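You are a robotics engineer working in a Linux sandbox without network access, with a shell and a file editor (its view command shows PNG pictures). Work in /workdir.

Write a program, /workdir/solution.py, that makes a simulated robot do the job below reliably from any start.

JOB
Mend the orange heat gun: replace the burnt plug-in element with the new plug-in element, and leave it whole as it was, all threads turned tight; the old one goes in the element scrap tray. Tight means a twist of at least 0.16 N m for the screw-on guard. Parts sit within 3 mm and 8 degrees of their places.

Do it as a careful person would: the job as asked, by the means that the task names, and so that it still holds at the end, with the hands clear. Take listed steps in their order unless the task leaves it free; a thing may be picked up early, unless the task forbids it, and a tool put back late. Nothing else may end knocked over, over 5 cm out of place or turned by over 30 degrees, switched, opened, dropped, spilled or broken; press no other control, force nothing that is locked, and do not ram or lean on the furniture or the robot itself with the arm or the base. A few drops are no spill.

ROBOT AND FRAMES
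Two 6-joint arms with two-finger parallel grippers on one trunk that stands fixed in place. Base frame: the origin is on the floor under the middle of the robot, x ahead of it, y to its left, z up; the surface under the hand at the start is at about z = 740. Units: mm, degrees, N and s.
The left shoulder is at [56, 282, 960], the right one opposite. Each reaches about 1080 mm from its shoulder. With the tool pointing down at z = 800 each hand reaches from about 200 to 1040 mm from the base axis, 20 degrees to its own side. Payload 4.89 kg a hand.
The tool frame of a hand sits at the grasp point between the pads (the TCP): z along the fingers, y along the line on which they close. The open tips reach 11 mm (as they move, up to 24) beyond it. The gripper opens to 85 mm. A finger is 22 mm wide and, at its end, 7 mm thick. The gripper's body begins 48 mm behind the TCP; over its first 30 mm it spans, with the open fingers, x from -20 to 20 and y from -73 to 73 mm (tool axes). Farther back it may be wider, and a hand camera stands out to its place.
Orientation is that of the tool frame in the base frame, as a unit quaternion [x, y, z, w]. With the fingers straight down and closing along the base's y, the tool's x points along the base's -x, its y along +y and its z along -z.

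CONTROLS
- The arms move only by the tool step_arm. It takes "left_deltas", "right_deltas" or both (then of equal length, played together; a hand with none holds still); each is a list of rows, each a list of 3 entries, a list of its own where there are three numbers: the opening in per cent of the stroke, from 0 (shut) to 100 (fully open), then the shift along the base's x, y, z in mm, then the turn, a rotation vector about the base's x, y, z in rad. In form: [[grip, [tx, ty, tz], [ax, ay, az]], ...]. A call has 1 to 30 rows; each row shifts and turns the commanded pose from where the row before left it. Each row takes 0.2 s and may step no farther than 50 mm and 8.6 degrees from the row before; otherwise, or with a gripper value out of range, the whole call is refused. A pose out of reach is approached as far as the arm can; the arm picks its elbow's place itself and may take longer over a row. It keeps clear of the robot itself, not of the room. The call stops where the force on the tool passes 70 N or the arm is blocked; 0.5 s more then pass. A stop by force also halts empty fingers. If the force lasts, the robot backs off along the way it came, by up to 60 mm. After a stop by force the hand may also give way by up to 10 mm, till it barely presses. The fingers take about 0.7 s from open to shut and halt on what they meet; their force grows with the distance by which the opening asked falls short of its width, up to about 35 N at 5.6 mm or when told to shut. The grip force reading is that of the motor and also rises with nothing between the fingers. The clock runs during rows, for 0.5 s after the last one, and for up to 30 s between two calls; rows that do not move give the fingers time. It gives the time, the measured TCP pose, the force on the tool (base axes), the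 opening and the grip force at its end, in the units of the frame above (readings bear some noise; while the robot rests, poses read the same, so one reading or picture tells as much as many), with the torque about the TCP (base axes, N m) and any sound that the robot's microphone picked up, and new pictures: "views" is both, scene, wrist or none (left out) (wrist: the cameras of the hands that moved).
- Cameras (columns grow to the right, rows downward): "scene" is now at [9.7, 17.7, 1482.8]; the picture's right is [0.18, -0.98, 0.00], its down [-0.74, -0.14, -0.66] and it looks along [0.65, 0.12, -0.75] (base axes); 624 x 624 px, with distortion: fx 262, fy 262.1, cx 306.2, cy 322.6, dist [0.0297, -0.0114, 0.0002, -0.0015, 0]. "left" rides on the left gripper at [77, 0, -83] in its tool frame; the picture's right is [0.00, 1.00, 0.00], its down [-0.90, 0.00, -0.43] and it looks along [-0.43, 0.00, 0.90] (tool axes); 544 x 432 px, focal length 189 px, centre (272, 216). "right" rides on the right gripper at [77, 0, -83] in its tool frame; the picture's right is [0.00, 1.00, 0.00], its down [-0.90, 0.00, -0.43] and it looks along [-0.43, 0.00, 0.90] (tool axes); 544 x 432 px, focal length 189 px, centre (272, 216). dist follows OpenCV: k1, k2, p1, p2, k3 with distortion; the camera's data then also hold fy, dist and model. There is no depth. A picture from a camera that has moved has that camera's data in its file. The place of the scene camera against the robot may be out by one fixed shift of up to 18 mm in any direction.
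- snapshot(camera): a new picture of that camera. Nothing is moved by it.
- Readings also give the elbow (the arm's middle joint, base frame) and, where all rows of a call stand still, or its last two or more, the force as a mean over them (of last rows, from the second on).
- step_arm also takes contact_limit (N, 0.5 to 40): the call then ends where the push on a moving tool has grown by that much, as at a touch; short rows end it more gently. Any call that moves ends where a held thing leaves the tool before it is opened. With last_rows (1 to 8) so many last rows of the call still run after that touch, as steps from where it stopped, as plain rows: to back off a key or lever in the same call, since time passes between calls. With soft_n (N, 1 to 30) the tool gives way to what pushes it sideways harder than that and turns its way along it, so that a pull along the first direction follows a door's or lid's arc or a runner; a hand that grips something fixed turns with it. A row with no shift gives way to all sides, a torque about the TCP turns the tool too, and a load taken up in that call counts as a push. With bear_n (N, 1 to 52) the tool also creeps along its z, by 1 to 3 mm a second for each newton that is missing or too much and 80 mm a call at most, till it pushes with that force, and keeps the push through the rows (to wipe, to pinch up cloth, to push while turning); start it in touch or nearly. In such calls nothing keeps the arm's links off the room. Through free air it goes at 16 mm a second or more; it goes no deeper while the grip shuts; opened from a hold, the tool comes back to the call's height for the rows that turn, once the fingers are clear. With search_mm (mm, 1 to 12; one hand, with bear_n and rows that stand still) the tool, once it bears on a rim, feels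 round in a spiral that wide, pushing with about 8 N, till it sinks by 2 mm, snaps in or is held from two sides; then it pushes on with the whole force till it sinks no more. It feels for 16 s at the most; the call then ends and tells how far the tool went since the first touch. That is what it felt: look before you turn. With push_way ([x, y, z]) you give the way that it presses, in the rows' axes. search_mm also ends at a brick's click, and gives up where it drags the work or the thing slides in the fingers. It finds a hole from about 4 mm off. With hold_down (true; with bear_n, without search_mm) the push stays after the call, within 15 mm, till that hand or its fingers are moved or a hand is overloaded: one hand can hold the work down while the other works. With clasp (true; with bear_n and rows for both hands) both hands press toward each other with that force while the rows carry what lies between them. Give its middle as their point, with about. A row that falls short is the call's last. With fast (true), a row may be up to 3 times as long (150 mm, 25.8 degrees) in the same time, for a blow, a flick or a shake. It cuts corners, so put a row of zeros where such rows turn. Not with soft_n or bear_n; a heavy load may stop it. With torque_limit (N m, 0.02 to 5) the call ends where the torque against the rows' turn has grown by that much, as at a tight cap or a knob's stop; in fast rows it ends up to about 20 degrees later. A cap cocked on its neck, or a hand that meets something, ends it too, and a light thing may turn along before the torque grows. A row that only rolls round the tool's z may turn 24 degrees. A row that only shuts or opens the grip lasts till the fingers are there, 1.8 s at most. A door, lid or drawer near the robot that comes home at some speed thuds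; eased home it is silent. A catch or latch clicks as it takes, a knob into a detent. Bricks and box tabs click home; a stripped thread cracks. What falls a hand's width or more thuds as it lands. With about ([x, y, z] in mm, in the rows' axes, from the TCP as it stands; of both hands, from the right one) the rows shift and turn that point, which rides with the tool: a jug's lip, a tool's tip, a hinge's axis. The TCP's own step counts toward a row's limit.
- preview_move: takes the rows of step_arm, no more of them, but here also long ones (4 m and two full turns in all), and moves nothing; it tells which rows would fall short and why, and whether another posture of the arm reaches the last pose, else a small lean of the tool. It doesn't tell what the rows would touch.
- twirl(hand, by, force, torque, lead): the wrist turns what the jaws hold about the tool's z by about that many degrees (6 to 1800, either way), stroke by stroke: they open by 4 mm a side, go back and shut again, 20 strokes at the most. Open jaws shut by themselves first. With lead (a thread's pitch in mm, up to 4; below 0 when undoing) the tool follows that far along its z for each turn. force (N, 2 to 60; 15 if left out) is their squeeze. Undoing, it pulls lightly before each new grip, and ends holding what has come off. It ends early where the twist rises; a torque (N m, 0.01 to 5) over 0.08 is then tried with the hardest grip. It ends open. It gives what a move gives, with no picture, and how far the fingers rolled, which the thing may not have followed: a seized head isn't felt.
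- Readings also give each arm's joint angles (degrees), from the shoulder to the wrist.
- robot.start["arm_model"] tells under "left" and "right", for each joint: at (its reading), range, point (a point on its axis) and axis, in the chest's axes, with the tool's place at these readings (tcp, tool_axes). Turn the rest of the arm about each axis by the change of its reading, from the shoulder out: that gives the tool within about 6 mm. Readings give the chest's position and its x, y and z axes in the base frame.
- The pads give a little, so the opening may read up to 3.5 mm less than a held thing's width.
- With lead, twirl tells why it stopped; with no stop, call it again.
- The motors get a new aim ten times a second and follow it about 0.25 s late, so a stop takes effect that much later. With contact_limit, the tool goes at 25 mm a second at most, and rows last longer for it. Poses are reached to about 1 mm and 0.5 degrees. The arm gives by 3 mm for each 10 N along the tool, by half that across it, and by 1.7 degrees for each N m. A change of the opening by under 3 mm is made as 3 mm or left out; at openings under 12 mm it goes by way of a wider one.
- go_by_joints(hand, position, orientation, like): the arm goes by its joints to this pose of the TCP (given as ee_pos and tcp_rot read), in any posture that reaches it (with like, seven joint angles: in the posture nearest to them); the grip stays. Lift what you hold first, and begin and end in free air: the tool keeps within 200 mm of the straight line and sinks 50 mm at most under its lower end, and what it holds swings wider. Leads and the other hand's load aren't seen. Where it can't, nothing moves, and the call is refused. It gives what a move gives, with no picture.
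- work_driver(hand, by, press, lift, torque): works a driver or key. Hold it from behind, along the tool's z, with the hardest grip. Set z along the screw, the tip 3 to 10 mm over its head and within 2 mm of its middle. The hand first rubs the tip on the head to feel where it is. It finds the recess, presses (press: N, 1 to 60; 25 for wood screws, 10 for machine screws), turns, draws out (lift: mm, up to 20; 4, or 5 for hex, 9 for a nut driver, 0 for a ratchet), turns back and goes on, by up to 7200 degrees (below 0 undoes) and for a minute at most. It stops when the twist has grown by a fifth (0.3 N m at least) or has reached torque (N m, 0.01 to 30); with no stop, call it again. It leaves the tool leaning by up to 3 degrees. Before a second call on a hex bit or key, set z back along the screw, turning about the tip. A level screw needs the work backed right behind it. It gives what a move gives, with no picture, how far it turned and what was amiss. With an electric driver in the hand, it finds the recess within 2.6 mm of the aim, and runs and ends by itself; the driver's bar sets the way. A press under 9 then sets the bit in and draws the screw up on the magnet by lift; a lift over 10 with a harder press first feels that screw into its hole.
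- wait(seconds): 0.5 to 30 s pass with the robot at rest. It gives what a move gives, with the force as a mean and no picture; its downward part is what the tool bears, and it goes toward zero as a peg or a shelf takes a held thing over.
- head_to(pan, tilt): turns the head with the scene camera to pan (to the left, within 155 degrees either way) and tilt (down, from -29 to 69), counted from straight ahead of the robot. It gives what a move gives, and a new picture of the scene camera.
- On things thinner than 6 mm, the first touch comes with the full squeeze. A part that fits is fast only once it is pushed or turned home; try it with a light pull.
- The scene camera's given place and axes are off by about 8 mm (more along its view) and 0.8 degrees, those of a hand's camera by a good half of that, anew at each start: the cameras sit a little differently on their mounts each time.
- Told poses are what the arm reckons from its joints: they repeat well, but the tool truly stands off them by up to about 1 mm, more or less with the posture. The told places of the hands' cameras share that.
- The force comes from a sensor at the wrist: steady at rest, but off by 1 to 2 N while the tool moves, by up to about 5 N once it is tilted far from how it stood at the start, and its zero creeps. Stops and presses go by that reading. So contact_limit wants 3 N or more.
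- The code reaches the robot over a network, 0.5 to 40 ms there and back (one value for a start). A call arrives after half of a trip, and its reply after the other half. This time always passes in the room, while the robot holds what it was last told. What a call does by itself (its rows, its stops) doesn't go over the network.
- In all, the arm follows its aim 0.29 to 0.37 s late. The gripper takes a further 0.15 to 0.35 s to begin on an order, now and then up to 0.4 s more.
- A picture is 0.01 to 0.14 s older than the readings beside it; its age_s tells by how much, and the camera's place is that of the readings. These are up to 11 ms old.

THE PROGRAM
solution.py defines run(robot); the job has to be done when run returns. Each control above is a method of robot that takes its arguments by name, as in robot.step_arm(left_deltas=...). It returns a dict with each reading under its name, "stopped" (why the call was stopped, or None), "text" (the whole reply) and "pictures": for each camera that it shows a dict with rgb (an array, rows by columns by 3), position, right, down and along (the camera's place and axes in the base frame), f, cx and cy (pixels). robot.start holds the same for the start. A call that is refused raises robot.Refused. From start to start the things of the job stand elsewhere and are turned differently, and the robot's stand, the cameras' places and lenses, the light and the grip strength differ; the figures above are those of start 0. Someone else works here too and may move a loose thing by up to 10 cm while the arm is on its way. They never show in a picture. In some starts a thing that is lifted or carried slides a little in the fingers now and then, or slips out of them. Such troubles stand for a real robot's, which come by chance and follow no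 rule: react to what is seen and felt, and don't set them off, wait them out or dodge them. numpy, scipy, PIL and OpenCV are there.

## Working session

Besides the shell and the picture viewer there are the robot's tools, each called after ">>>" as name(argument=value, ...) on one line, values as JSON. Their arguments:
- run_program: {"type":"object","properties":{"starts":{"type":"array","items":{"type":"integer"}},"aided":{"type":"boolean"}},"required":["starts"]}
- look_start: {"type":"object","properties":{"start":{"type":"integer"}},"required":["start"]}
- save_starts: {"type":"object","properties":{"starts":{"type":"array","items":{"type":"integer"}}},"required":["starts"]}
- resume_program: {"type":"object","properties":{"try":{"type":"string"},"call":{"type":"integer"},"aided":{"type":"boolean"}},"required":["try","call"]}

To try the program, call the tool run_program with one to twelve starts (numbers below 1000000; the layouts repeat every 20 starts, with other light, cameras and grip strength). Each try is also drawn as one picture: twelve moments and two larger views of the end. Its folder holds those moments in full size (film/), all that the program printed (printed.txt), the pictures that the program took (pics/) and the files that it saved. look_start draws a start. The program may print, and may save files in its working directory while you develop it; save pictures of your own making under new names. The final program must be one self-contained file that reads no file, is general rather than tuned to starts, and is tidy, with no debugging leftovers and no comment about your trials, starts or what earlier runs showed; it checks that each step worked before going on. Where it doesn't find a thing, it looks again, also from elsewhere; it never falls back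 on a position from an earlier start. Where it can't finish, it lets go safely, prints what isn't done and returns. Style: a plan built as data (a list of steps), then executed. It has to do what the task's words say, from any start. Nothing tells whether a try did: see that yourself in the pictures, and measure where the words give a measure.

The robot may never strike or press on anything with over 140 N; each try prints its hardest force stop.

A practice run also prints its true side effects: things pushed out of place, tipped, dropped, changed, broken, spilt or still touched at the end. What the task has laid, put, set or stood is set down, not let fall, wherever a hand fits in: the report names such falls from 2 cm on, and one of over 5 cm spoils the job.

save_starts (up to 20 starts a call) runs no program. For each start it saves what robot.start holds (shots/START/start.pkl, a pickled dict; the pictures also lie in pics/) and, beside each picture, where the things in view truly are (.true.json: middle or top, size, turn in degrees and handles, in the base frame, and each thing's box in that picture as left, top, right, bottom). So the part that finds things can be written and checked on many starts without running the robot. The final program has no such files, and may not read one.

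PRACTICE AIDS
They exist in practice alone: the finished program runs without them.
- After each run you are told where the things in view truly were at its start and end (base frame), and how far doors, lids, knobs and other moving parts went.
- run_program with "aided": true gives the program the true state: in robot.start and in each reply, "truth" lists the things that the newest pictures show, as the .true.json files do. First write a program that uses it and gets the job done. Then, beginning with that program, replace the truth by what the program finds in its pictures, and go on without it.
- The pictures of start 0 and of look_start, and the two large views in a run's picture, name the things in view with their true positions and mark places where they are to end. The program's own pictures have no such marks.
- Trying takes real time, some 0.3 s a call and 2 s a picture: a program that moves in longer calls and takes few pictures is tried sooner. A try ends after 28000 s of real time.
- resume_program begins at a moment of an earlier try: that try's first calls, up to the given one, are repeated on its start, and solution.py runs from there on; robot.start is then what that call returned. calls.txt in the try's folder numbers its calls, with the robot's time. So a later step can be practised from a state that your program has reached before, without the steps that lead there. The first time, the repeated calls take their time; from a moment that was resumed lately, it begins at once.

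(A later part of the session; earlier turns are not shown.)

```bash
cd /workdir; ls; ls dev; wc -l dev/main.py; sed -n 1,420p dev/main.py
```

```text
dev
pics
runs
shots
solution.py
start0
a1.py
a1lib.py
callof.py
calold.py
col.py
data.py
dims.py
e1.py
e10.py
e2.py
e3.py
e4.py
e5.py
e6.py
e7.py
e8.py
e9.py
ed.py
kin.py
lib.py
main.py
main_v1.py
main_v2.py
main_v3.py
main_v4.py
main_v5.py
main_v6.py
main_v7.py
mk.sh
mkx.sh
mont.py
mounts.pkl
p1.py
p2.py
p3.py
p4.py
p5.py
p6.py
patches.py
rect.py
replay.py
rough.py
shapes_t.py
slide.py
summ.py
t1.py
t10.py
t11.py
t12.py
t13.py
t14.py
t15.py
t16.py
t17.py
t2.py
t3.py
t4.py
t5.py
t6.py
t7.py
t8.py
t9.py
vis.py
wrap.py
x_drop.py
x_fall.py
x_prev.py
1314 dev/main.py
"""Replace the burnt plug-in element of the orange heat gun.

The left hand holds the gun by its handle. The right hand takes off the nozzle, the guard and
the outlet tube with its sleeve, swaps the element and builds the hot end up again. Every part
is measured with the right hand's camera just before it is gripped or built upon.

Lengths are in mm, angles in degrees. The pose of a thing is [x, y, z, heading, tilt].
"""
import re
from contextlib import suppress
from dataclasses import dataclass

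import cv2
import numpy as np
from scipy.optimize import least_squares
from scipy.spatial.transform import Rotation

BENCH = 740.0           # height of the work surface
STROKE = 85.0           # widest opening of the jaws
HOVER = 38.0            # height of the TCP over a thing while it is measured
CLEARANCE = 18.0        # gap under a carried part
LOWEST = 27.0           # least height of the TCP over the bench at which the fingers can shut
GUARD_PITCH = 2.0
GUARD_TURNS = 3.0
GUARD_TORQUE = 0.3      # N m, well over the 0.16 that counts as tight
UP = np.array([0.0, 0.0, 1.0])
X, Y, Z, HEADING, TILT = range(5)


class Trouble(Exception):
    """A step did not work."""


class Dropped(Trouble):
    """The part is no longer in the hand."""


def turn(axis, degrees):
    return Rotation.from_euler(axis, degrees, degrees=True).as_matrix()


def tool(heading, lean=0.0):
    """Fingers down, with the camera toward the heading and the wrist leaning the same way."""
    return turn('z', heading) @ turn('y', lean) @ np.diag([1.0, -1.0, -1.0])


def spin_between(first, second):
    return Rotation.from_matrix(second @ first.T).as_rotvec()


def fold(angle, period):
    return (angle + period / 2) % period - period / 2


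def suits_wrist(heading):
    """With the camera pointing away from the robot, the right wrist would be at its stop."""
    return abs(fold(heading - 205, 360)) <= 115


def distance(a, b):
    return float(np.hypot(a[X] - b[X], a[Y] - b[Y]))


# ---------------------------------------------------------------- what the things look like

RISE, FALL, RIDGE = (-1, 0, 1), (1, 0, -1), (-0.5, 1, -0.5)


@dataclass
class Probes:
    """Points of a model; at each, three samples along its normal are weighed up."""
    points: np.ndarray
    normals: np.ndarray
    weights: tuple
    layer: str
    contrast: float
    gap: float = 1.2


@dataclass(eq=False)
class Shape:
    probes: list
    round: bool = True      # a round shape is described with its x axis toward the camera


def circle(radius, z, start, end, count):
    angles = np.radians(start + (end - start) * (np.arange(count) + 0.5) / count)
    return np.stack([radius * np.cos(angles), radius * np.sin(angles), np.full(count, z)], 1)


def arc(radius, z, start, end, count, *look):
    return Probes(circle(radius, z, start, end, count), circle(1, 0, start, end, count), *look)


def slot_edge(half_length, half_width, end_count, *look):
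    """The slot lies half a facet off the nozzle's heading, so that the pads meet flats."""
    points, normals = [], []
    for side in (1, -1):
        points += [(x, side * half_width, 0) for x in np.linspace(-23, 23, 14)]
        points += [(side * half_length, y * half_width, 0) for y in np.linspace(-0.45, 0.45, end_count)]
        normals += [(0, side, 0)] * 14 + [(side, 0, 0)] * end_count
    spin = turn('z', -HALF_FACET).T
    return Probes(np.array(points) @ spin, np.array(normals) @ spin, *look)


def coloured(layer, points, expected=True):
    points = np.array(points, float)
    return Probes(points, np.zeros_like(points), (0, 1 if expected else -1, 0), layer, 0.3)


def outline(half_x, half_y, z):
    steps = np.linspace(-1, 1, 5)
    return [(i * half_x, j * half_y, z) for i in steps for j in steps if max(abs(i), abs(j)) == 1]


HALF_FACET = 7.5
SLOT = Shape([slot_edge(25.8, 1.3, 3, RISE, 'light', 15, 1.0),
              slot_edge(28.3, 3.45, 5, FALL, 'light', 15, 1.0)], round=False)
RIM = Shape([arc(16.55, 0, 0, 360, 60, RIDGE, 'light', 6, 1.6)])
BORE = Shape([arc(18.15, 0, 0, 360, 48, RISE, 'light', 6),
              arc(23.8, -1.4, 110, 250, 16, RISE, 'green', 6)])
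CAP = Shape([arc(14.3, -1.5, 95, 265, 24, FALL, 'tan', 20),
             arc(14.55, -8.2, -80, 80, 20, FALL, 'tan', 20)])
SOCKET = Shape([arc(11.1, -10, 110, 250, 20, FALL, 'yellow', 8),
                arc(11.1, -2, -70, 70, 20, FALL, 'yellow', 8)])

GUN = Shape([coloured('orange', [(0, y, z) for y in (-14, 0, 14, 45) for z in (50, 65, 78)]),
             coloured('dark', [(0, y, z) for y in (-12, 12) for z in (120, 135, 150)]),
             coloured('dark', [(0, y, 45) for y in (115, 130, 145)]),
             coloured('rust', [(-51, y, 8) for y in range(-50, 180, 22)]),
             coloured('rust', [(-72, y, 0) for y in range(-50, 180, 32)], False),
             coloured('rust', [(x, y, 0) for x in (-50, -20) for y in (-76, 202)], False)], round=False)
SPARE = Shape([coloured('white', circle(6, 91, 0, 360, 7)),
               coloured('white', circle(24, 5, -110, 110, 6)),
               coloured('backdrop', circle(46, 0, -130, 130, 8)),
               coloured('backdrop', [*circle(30, 91, 80, 280, 6), (0, -26, 65), (0, 26, 65)]),
               coloured('white', [(0, 0, 62)], False)])
SLEEVE = Shape([coloured('mica', circle(21, z, -40, 40, 5)) for z in (-6, -12, -18)])
TRAY = Shape([coloured('red', outline(69, 54, 33) + outline(30, 25, 33)),
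              coloured('red', outline(83, 68, 28), False)], round=False)


@dataclass(frozen=True)
class Side:
    """A part lying on the bench. The shape's origin is under its grip point, x is toward its top."""
    shape: Shape
    tilt: float     # of its axis, from upright
    grip: float     # the grip point, from its foot
    rest: float     # the grip point, over the bench


def side(tilt, grip, rest, sections, *marks):
    """Sections are (x, half width) from foot to top; the marks tell the ends apart."""
    (foot, _), (top, _) = sections[0], sections[-1]
    inside = [(x, y * half, rest) for x, half in sections for y in (-0.5, 0, 0.5)]
    around = ([(x, y * (half + 6), rest) for x, half in sections for y in (-1, 1)]
              + [(x, y, rest) for x in (foot - 13, top + 13) for y in (-8, 0, 8)])
    probes = [coloured('backdrop', inside, False), coloured('backdrop', around), *marks]
    return Side(Shape(probes, round=False), tilt, grip, rest)


def band(layer, x, z, expected=True):
    return coloured(layer, [(x, y, z) for y in (-7, -2, 2, 7)], expected)


@dataclass(frozen=True)
class Part:
    name: str
    shape: Shape    # what its top looks like
    height: float
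    seat: float     # its foot over the bench when it is built in
    below: float    # top of what it goes onto, over the bench
    grip: float     # the TCP over its foot
    width: float    # between the pads
    play: float     # how far over its seat it may rest before it is fastened
    side: Side


ELEMENT_SECTIONS = [(-72, 11), (-62, 15), (-45, 15), (-25, 15), (-5, 15), (10, 14)]
NOZZLE_MOUTH = Probes(circle(20, 0, 120, 240, 10) @ turn('y', 114).T + [-10, 0, 27],
                      np.tile([1.0, 0, 0], (10, 1)), RISE, 'light', 25, 3.0)
NOZZLE = Part('nozzle', SLOT, 58, 222, 240, 24, 40.6, 13.5,
              side(114, 11, 22, [(-12, 14), (-1, 20), (12, 20), (22, 21), (31, 22), (37, 23)],
                   NOZZLE_MOUTH, band('dark', -10, 27)))
GUARD = Part('guard', BORE, 55, 132, 240, 63, 51.6, 12.0,
             side(98, 38, 28, [(-35, 31), (-26, 31), (-12, 26), (0, 26), (13, 25)],
                  coloured('dark', [(x, y, 31) for x in (-36, -33, -30, -27) for y in (-28, -26, 26, 28)]),
                  coloured('backdrop', [(x, y, 26) for x in range(-16, 20, 5) for y in (-28, 28)])))
TUBE = Part('outlet tube', RIM, 98, 142, 222, 73, 36.0, 5.0,
            side(94, 75, 19, [(-71, 23), (-55, 21), (-40, 21), (-20, 18), (0, 18), (19, 18)],
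                 band('mica', -62, 24), band('mica', -47, 24), band('mica', 0, 24, False)))
BURNT = Part('burnt element', CAP, 90, 132, 142, 83, 29.0, 4.0,
             side(91, 76, 15, ELEMENT_SECTIONS,
                  band('dark', -61, 20, False), band('dark', -30, 20), band('dark', -2, 20)))
NEW = Part('new element', CAP, 90, 132, 142, 83, 29.0, 4.0,
           side(91, 76, 15, ELEMENT_SECTIONS,
                band('white', -61, 20), band('white', 11, 20), band('white', -2, 20, False)))
SLEEVE_TOP = 180.0
HOLDER_FLOOR = 3.0
TRAY_FLOOR = 4.0
HANDLE = (70.0, 75.0, 48.7)     # where it is held: out from the barrel, over the bench, width

# Upright cylinders (x, y, radius, top) round the gun, its stand and the left hand on its handle.
GUN_BULK = ([(0, 0, 32, 290), (0, 0, 52, 75), (-40, 102, 32, 600), (40, 102, 32, 600)]
            + [(0, y, 32, 110) for y in (40, 80)] + [(0, y, 48, 600) for y in (140, 190, 240)])


def underside(opening):
    """Points on the lowest faces of the hand, in the tool's frame."""
    fingers = [(x, side * (opening / 2 + out), z) for x in (-12, 0, 12) for side in (1, -1)
               for out, z in ((0, 20), (8, 20), (22, -20))]
    knuckles = [(x, y, -45) for x in (-20, 0, 20) for y in np.linspace(-73, 73, 11)]
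    camera = [(x, y, -65) for x in (40, 60, 80, 100) for y in (-25, 0, 25)]
    return np.array(fingers + knuckles + camera + [(-42, y, -90) for y in (-25, 0, 25)])


# ---------------------------------------------------------------- seeing

class View:
    """A picture, with its camera's pose corrected by a mount error (shift, turn)."""

    def __init__(self, picture, mount=np.zeros(6)):
        self.picture = picture
        self.remount(mount)
        rgb = cv2.GaussianBlur(np.asarray(picture['rgb'], np.float32), (0, 0), 0.6)
        red, green, blue = cv2.split(rgb)
        hue, saturation, value = cv2.split(cv2.cvtColor(rgb / 255, cv2.COLOR_RGB2HSV))
        hue = (hue + 90) % 360 - 90
        bench = (hue > 85) & (hue < 185) & (saturation > 0.14) & (value > 0.06)
        level = np.median(value[bench]) if bench.sum() > 500 else np.median(value)
        colours = {
            'bench': bench,
            'red': (hue > -15) & (hue < 7.5) & (saturation > 0.45) & (value > 0.12),
            'rust': (hue >= 7.5) & (hue < 32) & (saturation > 0.4),
            'orange': (hue > 13) & (hue < 32) & (saturation > 0.6) & (value > 0.9 * level),
            'white': (saturation < 0.42) & (value > 1.15 * level) & ~bench,
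            'mica': (hue > 25) & (hue < 65) & (saturation > 0.28) & (value > 0.8 * level),
            'dark': (value < 0.75 * level) & ((saturation < 0.5) | (value < 0.1))}
        colours['backdrop'] = bench | colours['red']
        self.layers = {name: 2 * mask.astype(np.float32) - 1 for name, mask in colours.items()}
        self.layers.update(light=(red + green + blue) / 3, yellow=(red + green) / 2 - blue,
                           green=green - (red + blue) / 2, tan=np.minimum.reduce([red, 1.25 * green, 1.6 * blue]))

    def remount(self, mount):
        axes = np.array([self.picture[key] for key in ('right', 'down', 'along')], float)
        self.origin = np.array(self.picture['position'], float) + mount[:3] @ axes
        self.axes = Rotation.from_rotvec(mount[3:], degrees=True).as_matrix() @ axes

    def pixels(self, points):
        picture = self.picture
        local = (points - self.origin) @ self.axes.T
        depth = np.maximum(local[..., 2], 1e-3)
        x, y = local[..., 0] / depth, local[..., 1] / depth
        if picture.get('dist') is not None:
            k1, k2, p1, p2, k3 = picture['dist']
            square = np.minimum(x * x + y * y, 2.5)
            scale = 1 + square * (k1 + square * (k2 + square * k3))
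            x, y = (x * scale + 2 * p1 * x * y + p2 * (square + 2 * x * x),
                    y * scale + 2 * p2 * x * y + p1 * (square + 2 * y * y))
        return np.stack([picture['cx'] + picture['f'] * x,
                         picture['cy'] + picture.get('fy', picture['f']) * y], -1) - 0.5

    def sample(self, layer, points):
        """Values of a layer at a table of points."""
        pixels = np.clip(self.pixels(points), -9, 9999).astype(np.float32)
        return cv2.remap(self.layers[layer], pixels, None, cv2.INTER_LINEAR)

    def attitude(self, shape, pose):
        away = self.origin - pose[:3]
        heading = np.degrees(np.arctan2(away[Y], away[X])) if shape.round else pose[HEADING]
        return turn('z', heading) @ turn('y', pose[TILT])

    def response(self, probes, points, normals):
        return sum(weight * self.sample(probes.layer, points + side * probes.gap * normals)
                   for side, weight in zip((-1, 0, 1), probes.weights) if weight) / probes.contrast

    def scores(self, shape, pose, shifts):
        """How well the shape matches at each of the shifts from the pose, from -1 to 1."""
        attitude = self.attitude(shape, pose).T
        return np.concatenate([
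            np.tanh(self.response(probes, (probes.points @ attitude + pose[:3])[:, None] + shifts,
                                  (probes.normals @ attitude)[:, None]))
            for probes in shape.probes]).mean(0)

    def search(self, shape, pose, radius, turns=(0,), step=1.25, taken=()):
        """The best score and pose within the radius, at the pose's height, but not in line with taken points."""
        grid = np.arange(-(radius // step), radius // step + 1) * step
        shifts = np.array([(x, y, 0) for x in grid for y in grid if np.hypot(x, y) <= radius])
        for point in taken:
            ray = point[:3] - self.origin
            in_line = self.origin + ray * (pose[Z] - self.origin[Z]) / ray[Z]
            shifts = shifts[np.linalg.norm(shifts + pose[:3] - in_line, axis=1) > 18 + 2 * step]
        tiles = np.round(shifts / (64 * step)) @ (1, 1000, 0)
        best = (-1.0, pose)
        for tile in np.unique(tiles):
            middle = shifts[tiles == tile].mean(0)
            local = shifts[tiles == tile] - middle
            for spin in turns:
                trial = pose + [*middle, spin, 0]
                scores = self.scores(shape, trial, local)
                if scores.max() > best[0]:
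                    best = (scores.max(), trial + [*local[scores.argmax()], 0, 0])
        return best

    def search_colours(self, shape, near, radius, turns=(0,), step=6.0):
        """Like search, for a thing on the bench; gives the middle of the best matches."""
        pose = self.search(shape, np.array([near[X], near[Y], BENCH, 0, 0]), radius, turns, step)[1]
        grid = np.linspace(-2.5 * step, 2.5 * step, 15)
        shifts = np.array([(x, y, 0) for x in grid for y in grid])
        scores = self.scores(shape, pose, shifts)
        return scores.max(), pose + [*shifts[scores > scores.max() - 0.04].mean(0), 0, 0]

    def trace(self, shape, pose, reach):
        """For each probe the pixel of its edge, the direction across that edge and a weight."""
        attitude = self.attitude(shape, pose).T
        steps = np.linspace(-reach, reach, 41)
        found = []
        for probes in shape.probes:
            points, normals = probes.points @ attitude + pose[:3], probes.normals @ attitude
            profile = self.response(probes, points[:, None] + steps[:, None] * normals[:, None], normals[:, None])
            profile = cv2.GaussianBlur(profile, (9, 1), 1.5, borderType=cv2.BORDER_REPLICATE)
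            peak = profile.argmax(1)
            weight = np.clip(profile.max(1) - 0.3, 0, 1) * (peak > 0) * (peak < len(steps) - 1)
            edge = points + steps[peak, None] * normals
            pixel = self.pixels(edge)
            along = self.pixels(edge + 0.1 * np.cross(normals, attitude[2])) - pixel
            across = along[:, ::-1] * (1, -1) / np.linalg.norm(along, axis=1, keepdims=True)
            found.append((pixel, across, weight))
        return [np.concatenate(column) for column in zip(*found)]

    def misfit(self, shape, pose, edges):
        pixel, across, weight = edges
        points = np.concatenate([probes.points for probes in shape.probes])
        return weight * ((self.pixels(points @ self.attitude(shape, pose).T + pose[:3]) - pixel) * across).sum(1)

    def support(self, shape, pose):
        """The share of the shape's probes that lie on an edge."""
        edges = self.trace(shape, pose, 1.4)
        return float(np.mean((edges[2] > 0.15) & (np.abs(self.misfit(shape, pose, edges)) < 0.9 * edges[2])))

    def patch(self, point, half_width, half_height):
        size = (2 * half_width + 1, 2 * half_height + 1)
        return cv2.getRectSubPix(self.layers['light'], size, tuple(map(float, self.pixels(point))))


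def solve(residuals, size):
    start = least_squares(residuals, np.zeros(size), loss='soft_l1', f_scale=0.5).x
    return least_squares(residuals, start, loss='cauchy', f_scale=0.4).x


def fit(views, shape, pose, free):
    """Move the free entries of the pose till the shape lies on the edges in all views."""
    moves = np.eye(5)[list(free) + ([] if shape.round else [HEADING])]
    for reach in (2.5, 1.8, 1.4):
        traced = [view.trace(shape, pose, reach) for view in views]

        def residuals(change):
            misfits = [view.misfit(shape, pose + change @ moves, edges) for view, edges in zip(views, traced)]
            return np.concatenate(misfits + [0.03 * change])

        pose = pose + np.clip(solve(residuals, len(moves)), -8, 8) @ moves
    return pose


def fit_mount(sightings, cap):
    """The camera's mount error and the cap's pose that explain all sightings of the cap."""
    spread = np.array([6, 6, 6, 0.5, 0.5, 0.5, 50, 50, 0.7])

    def residuals(values):
        for view, _ in sightings:
            view.remount(values[:6])
        misfits = [view.misfit(CAP, cap + [*values[6:], 0, 0], edges) for view, edges in sightings]
        return np.concatenate(misfits + [0.4 * values / spread])

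    values = solve(residuals, 9)
    residuals(values)
    return values[:6], cap + [*values[6:], 0, 0]


# ---------------------------------------------------------------- moving

class Arm:
    """One arm. Both arms share the newest readings.

    Rows act on the commanded pose, which is not read out; aim and attitude keep count of it.
    """

    def __init__(self, robot, side, readings):
        self.robot, self.side, self.readings = robot, side, readings
        self.opening = STROKE
        self.clicked = False        # the last sound of a push fit was its going home
        self.aim, self.attitude = self.position, self.rotation

    def reading(self, name):
        return np.array(self.readings[f'{self.side}_{name}'], float)

    @property
    def position(self):
        return self.reading('ee_pos')

    @property
    def rotation(self):
        return Rotation.from_quat(self.reading('tcp_rot')).as_matrix()

    @property
    def width(self):
        return float(self.reading('width'))

    def call(self, control, **arguments):
        reply = getattr(self.robot, control)(**arguments)
        self.readings.update(reply)
        for sound in re.findall('snap|pop', str(reply.get('heard'))):
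            self.clicked = sound == 'snap'
        return reply

    def row(self, shift=(0, 0, 0), spin=(0, 0, 0)):
        return [100 * self.opening / STROKE, [float(v) for v in shift], [float(v) for v in spin]]

    def count(self, rows):
        for _, shift, spin in rows:
```

```bash
cd /workdir; sed -n 420,880p dev/main.py
```

```text
        for _, shift, spin in rows:
            self.aim = self.aim + shift
            self.attitude = Rotation.from_rotvec(spin).as_matrix() @ self.attitude
        return rows

    def trust_readings(self, share=1.0):
        self.count([self.row(share * (self.position - self.aim), share * spin_between(self.attitude, self.rotation))])

    def play(self, rows, **options):
        """Run the rows; the reply's "stopped" is set only by a touch that was asked for."""
        reply = self.call('step_arm', **{f'{self.side}_deltas': rows}, **options)
        self.count(rows)
        if reply['stopped']:
            self.trust_readings()
            if 'left the tool' in reply['stopped']:
                raise Dropped('the part slipped out of the fingers')
            if 'contact_limit' not in options:
                raise Trouble(f'the {self.side} arm was stopped: {reply["stopped"]}')
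        return reply

    def force(self):
        """The mean force on the resting tool."""
        self.call('wait', seconds=0.5)
        return self.reading('mean force')

    def set_opening(self, opening):
        self.opening = min(opening, STROKE)
        self.play([self.row()] * 2)

    def roll(self, degrees):
        count = int(abs(degrees) // 23) + 1
        self.play([self.row(spin=np.radians(degrees / count) * self.attitude[:, 2])] * count + [self.row()])

    def unwind(self, rotation):
        """Do a long roll toward the rotation first, the way that the wrist has room for."""
        quaternion = Rotation.from_matrix(self.rotation.T @ rotation).as_quat()
        twist = fold(2 * np.degrees(np.arctan2(quaternion[2], quaternion[3])), 360)
        wrist = self.reading('joint angles')[-1]
        twist = fold(wrist + twist, 360) - wrist
        if abs(twist) > 100:
            self.roll(twist)

    def move(self, position, rotation=None, touch=None):
        """Go straight to the pose. With touch (N), tell whether something stopped the hand."""
        if rotation is None:
            rotation = self.attitude
        self.unwind(rotation)
        for _ in range(2):
            shift, spin = position - self.aim, spin_between(self.attitude, rotation)
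            count = min(int(max(np.linalg.norm(shift) / 35, np.degrees(np.linalg.norm(spin)) / 8)) + 1, 29)
            rows = [self.row(shift / count, spin / count)] * count
            if touch:
                return bool(self.play(rows, contact_limit=touch)['stopped'])
            self.play(rows + [self.row()])
            if np.linalg.norm(position - self.position) < 2.5:
                self.trust_readings(0.25)
                return False
            self.trust_readings()
        raise Trouble(f'the {self.side} hand cannot reach {np.round(position)}')

    def move_z(self, z, touch=None):
        return self.move([*self.aim[:2], z], touch=touch)

    def settle(self, position, rotation):
        """Go to the pose, and again if the hand has come to rest beside it."""
        for _ in range(3):
            self.move(position, rotation)
            if distance(position, self.position) < 0.7:
                break

    def travel(self, position, rotation, height):
        """Rise to the height, cross over and come down to the position."""
        if self.position[Z] < height - 2:
            self.move(self.drawn_in([*self.aim[:2], height], self.attitude))
        self.move(self.drawn_in([*position[:2], max(height, position[Z])], rotation), rotation)
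        if np.linalg.norm(position - self.aim) > 2:
            self.move(position, rotation)

    def reaches(self, position, rotation):
        """Whether the hand gets there with that lean; its roll makes no difference."""
        lean = Rotation.align_vectors([rotation[:, 2]], [self.attitude[:, 2]])[0].as_rotvec()
        rows = [self.row(position - self.aim, lean)]
        return 'short by' not in self.robot.preview_move(**{f'{self.side}_deltas': rows})['text']

    def drawn_in(self, position, rotation):
        """The position, drawn toward the robot as far as it lies out of reach."""
        trials = (np.multiply(position, (share, share, 1)) for share in np.arange(1, 0.7, -0.04))
        return next((trial for trial in trials if self.reaches(trial, rotation)), np.array(position))

    def twirl(self, **arguments):
        reply = self.call('twirl', hand=self.side, **arguments)
        self.trust_readings()
        self.opening = 0.0 if 'still held' in (reply['stopped'] or '') else self.width
        return reply['stopped'] or '', abs(reply['fingers rolled'])


@dataclass
class Hold:
    """How a part sits in the right hand, and how it looked when it was gripped."""
    part: Part
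    top: np.ndarray             # the middle of its top, in the tool's frame
    spin: float                 # its heading less the hand's
    lean: float                 # the lean of the hand at which it is upright
    bias: np.ndarray = 0.0      # what a fit in the hand's picture adds to its pose
    patch: np.ndarray = None    # the picture of its top's nearest edge


# ---------------------------------------------------------------- the job

class Job:
    def __init__(self, robot):
        self.robot = robot
        readings = dict(robot.start)
        self.left, self.right = Arm(robot, 'left', readings), Arm(robot, 'right', readings)
        self.bench = BENCH
        self.mount = np.zeros(6)
        self.lean = 0.0
        self.heading = -90 + HALF_FACET     # of the right hand at work, and of the nozzle
        self.axis = None                    # x and y of the gun's barrel
        self.overview = None
        self.tray = None
        self.holder = None                  # x and y of the new element's holder
        self.jaw_offsets = []               # how far beside the TCP the jaws were seen to shut
        self.spots = None                   # points of the bench, and the bare room round each
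        self.room = None
        self.places = {}                    # part -> pose of its top where it stands loose
        self.hold = None
        self.gun_held = False
        self.guard_loose = False

    # ---- looking

    def look(self):
        return View(self.right.call('snapshot', camera='right')['pictures']['right'], self.mount)

    def on_gun(self, height):
        return np.array([*self.axis, self.bench + height, self.heading, 0.0])

    def gun_frame(self, x, y, z):
        """A point given from the foot of the barrel, with y along the handle."""
        return np.array([*self.axis, self.bench]) + turn('z', self.heading + 90 - HALF_FACET) @ [x, y, z]

    @property
    def ceiling(self):
        """The height at which the hand and its load clear everything on the bench."""
        return self.bench + max(part.below + part.grip for part in (GUARD, TUBE)) + CLEARANCE

    def go(self, position, rotation):
        """Take the right hand there, over the top of the gun unless it is all but there."""
        hand = self.right
        near = distance(position, hand.position) < 30 and np.linalg.norm(spin_between(hand.rotation, rotation)) < 0.3
        hand.travel(position, rotation, position[Z] if near else self.ceiling)

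    def taken(self):
        """Points on the loose parts whose places are known."""
        return [place[:3] - down * UP for place in self.places.values() for down in (0, 25, 50)]

    def sight(self, shape, guess, radius, turns=(0,), taken=()):
        """One picture: the view and the pose of the shape near the guess, or None."""
        view = self.look()
        score, pose = view.search(shape, guess, radius, (0,) if shape.round else turns, taken=taken)
        pose = fit([view], shape, pose, (X, Y))
        return (view, pose) if score > 0.45 and view.support(shape, pose) > 0.5 else None

    def hover(self, place, height):
        """Take the hand over the place, higher if things are in the way; False if it cannot get there."""
        position, rotation = np.array([*place[:2], min(height, self.ceiling)]), tool(self.heading, self.lean)
        if self.clearance(position, rotation, STROKE) < 15:
            position[Z] = self.ceiling
        overhead = self.right.drawn_in([*position[:2], self.ceiling], rotation)
        if not all(self.right.reaches(point, rotation) for point in (overhead, position)):
            return False
        self.go(position, rotation)
        return True

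    def seek(self, shape, guess, radius):
        """Look for the shape from higher up, from several sides."""
        for side in ((0, 0), (-60, -50), (-60, 50), (0, -90), (-110, 0)):
            if self.hover(guess[:2] + side, guess[Z] + 130):
                seen = self.sight(shape, guess, radius, range(-88, 89, 4), self.taken())
                if seen and seen[0].support(shape, seen[1]) > 0.72:
                    return seen[1]
        return None

    def spot_on_gun(self, shape, height, what):
        """Hover over the shape that tops the gun; gives the view and the pose seen in it."""
        guess = self.on_gun(height)
        self.right.opening = STROKE
        for _ in range(5):
            self.go(guess[:3] + HOVER * UP, tool(self.heading, self.lean))
            seen = self.sight(shape, guess, 25, range(-12, 13, 3))
            if seen and distance(seen[1], guess) < 12:
                self.axis = seen[1][:2]
                return seen
            guess = seen[1] if seen else self.seek(shape, guess, 120)
            if guess is None:
                break
        raise Trouble(f'the {what} is not to be seen')

    def measure_on_gun(self, shape, height, what):
        """The pose of the shape that tops the gun, with its true height, from two sides."""
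        for roll in (180, 135, 100, 160):
            first = self.spot_on_gun(shape, height, what)
            roll *= 1 if self.right.reading('joint angles')[-1] < -10 else -1
            self.right.roll(roll)
            second = self.sight(shape, first[1], 18, (-3, 0, 3))
            self.right.roll(-roll)
            if second:
                pose = self.triangulate(shape, first, second)
                if min(view.support(shape, pose) for view, _ in (first, second)) > 0.45:
                    self.axis = pose[:2]
                    return pose
        raise Trouble(f'the views of the {what} do not agree')

    @staticmethod
    def triangulate(shape, first, second):
        rays = [pose[:3] - view.origin for view, pose in (first, second)]
        lengths = np.linalg.lstsq(np.stack([rays[0], -rays[1]], 1), second[0].origin - first[0].origin, rcond=None)[0]
        start = np.array([*(first[0].origin + lengths[0] * rays[0]), *first[1][3:]])
        return fit((first[0], second[0]), shape, start, (X, Y, Z))

    def measure_built_in(self, part):
        return self.measure_on_gun(part.shape, part.seat + part.height, part.name)

    def locate(self, part):
        """Hover over a loose part, wherever it has got to, till it is seen where it was expected."""
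        shape, hand = part.shape, self.right
        for _ in range(7):
            guess = self.places[part]
            hand.opening = part.width + 24
            self.go(guess[:3] + HOVER * UP, tool(self.grip_heading(part, guess), self.lean))
            seen = self.sight(shape, guess, 25, range(-12, 13, 3))
            pose = seen[1] if seen else self.retrieve(part, guess)
            pose[HEADING] = self.heading + (0 if shape.round else fold(pose[HEADING] - self.heading, 180))
            self.places[part] = pose
            if seen and distance(pose, guess) < 5:
                return pose
        raise Trouble(f'the views of the {part.name} do not agree')

    # ---- keeping clear

    def obstacles(self, but):
        """Upright cylinders (x, y, radius, top) round all that is known to stand on the bench."""
        cylinders = [(*self.gun_frame(x, y, 0)[:2], *size) for x, y, *size in GUN_BULK]
        cylinders += [(*pose[:2], max(part.width / 2 + 6, 22), pose[Z] - self.bench)
                      for part, pose in self.places.items() if part is not but]
        if self.tray is not None:
            walls = np.array(outline(72, 57, 0)) @ turn('z', self.tray[HEADING]).T + self.tray[:3]
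            cylinders += [(*point[:2], 12, 36) for point in walls] + [(*self.holder, 32, 15)]
        return np.array(cylinders)

    def clearance(self, position, rotation, opening, but=None):
        """The least gap between the right hand at that pose and the things, but for one part."""
        cylinders = self.obstacles(but)
        points = (underside(opening) @ rotation.T + position - self.bench * UP)[:, None]
        beside = np.linalg.norm(points[..., :2] - cylinders[:, :2], axis=-1) - cylinders[:, 2]
        return np.maximum(beside, points[..., Z] - cylinders[:, 3]).min()

    def grip_heading(self, part, pose):
        """The hand's heading for a loose part: the usual one, unless something is in the way."""
        is_round = part.shape.round
        usual = self.heading if is_round else pose[HEADING]
        grip = pose[:3] + (part.grip - part.height) * UP

        def merit(spin):
            gap = self.clearance(grip, tool(usual + spin, self.lean), part.width + 24, part)
            return min(gap, 8) - 0.005 * abs(spin) - 0.02 * abs(fold(spin, 180))

        spin = max((spin for spin in range(-165, 181, 15)
                    if suits_wrist(usual + spin) and (is_round or abs(fold(spin, 180)) <= 45)), key=merit)
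        if merit(spin) < -8:
            raise Trouble(f'there is no room to grip the {part.name}')
        return usual + spin

    def free_spot(self, part, lane=0.0):
        """A pose for the part on the bare bench, with room all round it and a free lane to its right."""
        def away_from(place):
            offsets = self.spots - place[:2]
            return np.linalg.norm(offsets - np.clip(offsets, 0, (0, lane)), axis=-1)

        offsets = self.spots - self.axis
        spare = np.minimum.reduce([self.room - 60, away_from(self.left.reading('elbow')) - 350,
                                   -140 - offsets[..., X], 70 - offsets[..., Y], self.spots[..., X] - 280 - lane / 2]
                                  + [away_from(cylinder) - cylinder[2] - (95 if cylinder[3] > 50 else 65)
                                     for cylinder in self.obstacles(part)])
        merit = np.minimum(spare, 15) - 0.1 * np.abs(away_from(self.axis) - 235)
        best = np.unravel_index(merit.argmax(), merit.shape)
        if spare[best] < -20:
            raise Trouble('there is no room on the bench')
        return np.array([*self.spots[best], self.bench + part.height, self.heading, 0.0])

    # ---- getting ready

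    def find_gun(self):
        views = [View(picture) for picture in self.robot.start['pictures'].values()]
        for direction in ((0, 50), (25, 45), (-25, 45), (0, 35), None):
            score, pose = max((view.search_colours(GUN, (650, 100), 450, range(-30, 31, 15), 8) for view in views),
                              key=lambda match: match[0])
            if score > 0.65:
                self.axis, self.heading = pose[:2], self.heading + pose[HEADING]
                return
            if direction:
                reply = self.right.call('head_to', pan=direction[0], tilt=direction[1])
                views = [View(reply['pictures']['scene'])]
        raise Trouble('the gun is not to be seen')

    def find_new_element(self):
        self.left.opening = 72.0
        self.left.move([self.axis[X] - 80, self.axis[Y] + 300, self.bench + 410], tool(90))
        for side in ((-50, -130), (-90, -230), (-130, -40), (-10, -260)):
            self.right.move([*(self.axis + side), self.bench + 380], tool(180))
            view = self.look()
            self.overview = self.overview or view
            score, pose = view.search_colours(SPARE, self.axis, 420, step=4)
            if score > 0.7:
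                self.places[NEW] = pose + [0, 0, HOLDER_FLOOR + NEW.height, 0, 0]
                return
        raise Trouble('the new element is not to be seen')

    def calibrate_camera(self):
        """Find how the camera sits on the hand by looking at the element's cap from all round."""
        stations = [(-90, 0, 0, 130), (-90, 0, 0, 30), (-180, 25, 0, 40), (-180, 0, -60, 70),
                    (-270, 0, 0, 30), (-270, 0, 0, 130), (-180, 0, 20, 100)]
        for _ in range(3):
            cap, sightings = self.places[NEW], []
            self.right.move([*cap[:2], cap[Z] + 170], tool(-90))
            for heading, lean, aside, height in stations:
                position, rotation = cap[:3] + [0, aside, height], tool(heading, lean)
                if self.clearance(position, rotation, STROKE, NEW) < 10:
                    position[Z] = self.ceiling
                self.right.move(position, rotation)
                view = self.look()
                score, pose = view.search(CAP, cap, 30)
                pose = fit([view], CAP, pose, (X, Y, Z))
                if score > 0.5 and view.support(CAP, pose) > 0.6:
                    sightings.append((view, view.trace(CAP, pose, 1.4)))
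                    self.mount, cap = fit_mount(sightings, self.places[NEW])
            if sum(view.support(CAP, cap) > 0.65 for view, _ in sightings) >= len(stations) - 1:
                self.places[NEW], self.holder = cap, cap[:2]
                self.bench = cap[Z] - HOLDER_FLOOR - NEW.height
                self.overview.remount(self.mount)
                return
            self.mount = np.zeros(6)
            self.right.move_z(self.ceiling)
            self.find_new_element()
        raise Trouble('the views of the new element do not agree')

    def measure_gun(self):
        """Lean the hand as little as lets it reach over the gun; find the barrel's axis."""
        guess = self.on_gun(NOZZLE.seat + NOZZLE.height)
        score, pose = self.overview.search(SLOT, guess, 70, range(-20, 21, 4))
        if score > 0.45:
            self.axis, self.heading = pose[:2], pose[HEADING]
        self.right.travel(self.gun_frame(-40, -130, self.ceiling - self.bench), tool(self.heading), self.ceiling)
        top = np.array([*self.axis, self.ceiling + 22])
        leans = [lean for lean in (0, 6, 12, 18, 24) if self.right.reaches(top, tool(self.heading, lean))]
        if not leans:
            raise Trouble('the gun is out of reach')
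        self.lean = leans[0]
        self.heading = self.measure_on_gun(SLOT, NOZZLE.seat + NOZZLE.height, NOZZLE.name)[HEADING]

    def survey_bench(self):
        """Find the tray, and map where the bench is bare."""
        score, self.tray = self.overview.search_colours(TRAY, self.axis, 480, range(0, 180, 12))
        if score < 0.7:
            self.find_tray(self.gun_frame(-80, -220, 0), 400)
        step = 5.0
        grid = np.stack(np.meshgrid(np.arange(-400, 0, step), np.arange(-520, 220, step), indexing='ij'), -1)
        self.spots = grid + self.axis
        points = np.dstack([self.spots, np.full(grid.shape[:2], self.bench)])
        bare = cv2.medianBlur((self.overview.sample('bench', points) > 0).astype(np.uint8), 7)
        self.room = step * cv2.distanceTransform(np.pad(bare, 1), cv2.DIST_L2, 5)[1:-1, 1:-1]

    def find_tray(self, near, radius):
        """Look from behind the tray, so that what the hand holds hides none of it."""
        for side in ((-10, 70), (-80, 50), (-40, -60), (-100, 130)):
            if self.hover(near[:2] + side, self.ceiling):
                score, pose = self.look().search_colours(TRAY, near, radius, range(0, 180, 12))
                if score > 0.7:
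                    self.tray = pose
                    return
        raise Trouble('the scrap tray is not to be seen')

    def hold_gun(self):
        out, height, width = HANDLE
        for _ in range(3):
            rotation = tool(self.heading + 180 - HALF_FACET, 30)
            handle, along, across = self.gun_frame(0, out, height), rotation[:, 2], rotation[:, 1]
            self.left.move(handle - 150 * along, rotation)
            self.left.move(handle - 75 * along, rotation)
            self.gun_held = True
            if self.sight(SLOT, self.on_gun(NOZZLE.seat + NOZZLE.height), 3):
                if not self.left.move(handle, rotation, touch=8):
                    break
            self.let_go_of_gun()
            self.heading = self.measure_built_in(NOZZLE)[HEADING]
        else:
            raise Trouble('the left hand does not get round the handle')
        unloaded = self.left.force()
        self.left.set_opening(0)
        for _ in range(4):
            strain = (self.left.force() - unloaded) @ across
            if abs(strain) < 1.5:
                break
            self.left.play([self.left.row(0.15 * strain * across)])
        if abs(self.left.width - width) > 4:
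            raise Trouble('the left hand did not get hold of the handle')

    def let_go_of_gun(self):
        if self.gun_held:
            self.left.set_opening(72)
            self.left.move(self.left.position - 150 * self.left.rotation[:, 2])
            self.gun_held = False

    # ---- gripping and carrying

    def hand_heading(self):
        side = -self.right.rotation[:, 1]
        return np.degrees(np.arctan2(side[Y], side[X])) - 90

    def held_pose(self):
        hand, hold = self.right, self.hold
        heading = self.hand_heading()
        lean = -np.degrees(np.arcsin(hand.rotation[Z, 0]))
        return np.array([*(hand.position + hand.rotation @ hold.top), heading + hold.spin, lean - hold.lean])

    def hand_for(self, pose):
        """The hand's position and rotation that put the held part upright at the pose."""
        rotation = tool(pose[HEADING] - self.hold.spin, self.hold.lean)
        return pose[:3] - rotation @ self.hold.top, rotation

    @property
    def jaw_offset(self):
        return float(np.median(self.jaw_offsets or [0.0]))

    def grip_point(self, part, pose, rotation):
        """Where the TCP has to be for the jaws to shut evenly on the part."""
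        return pose[:3] + (part.grip - part.height) * UP - self.jaw_offset * rotation[:, 1]

    def close_on(self, part, pose):
        """Shut the jaws; True if they have the part that stands at the pose."""
        hand = self.right
        hand.set_opening(0)
        if abs(hand.width - part.width) > 2.5:
            return False
        top = hand.rotation.T @ (pose[:3] - hand.position)
        top[Y] = self.jaw_offset
        spin = 0.0 if part.shape.round else fold(pose[HEADING] - self.hand_heading(), 180)
        self.hold = Hold(part, top, spin, self.lean)
        self.places.pop(part, None)
        return True

    def grasp(self, part, pose, heading):
        """Grip the part that stands at the pose; False if it is no longer there."""
        hand = self.right
        rotation = tool(heading, self.lean)
        target = self.grip_point(part, pose, rotation)
        hand.opening = part.width + 24
        hand.settle([*target[:2], pose[Z] + 26], rotation)
        seen = self.sight(part.shape, pose, 6)
        if not seen or distance(seen[1], pose) > 3 or hand.move(target, rotation, touch=5):
```

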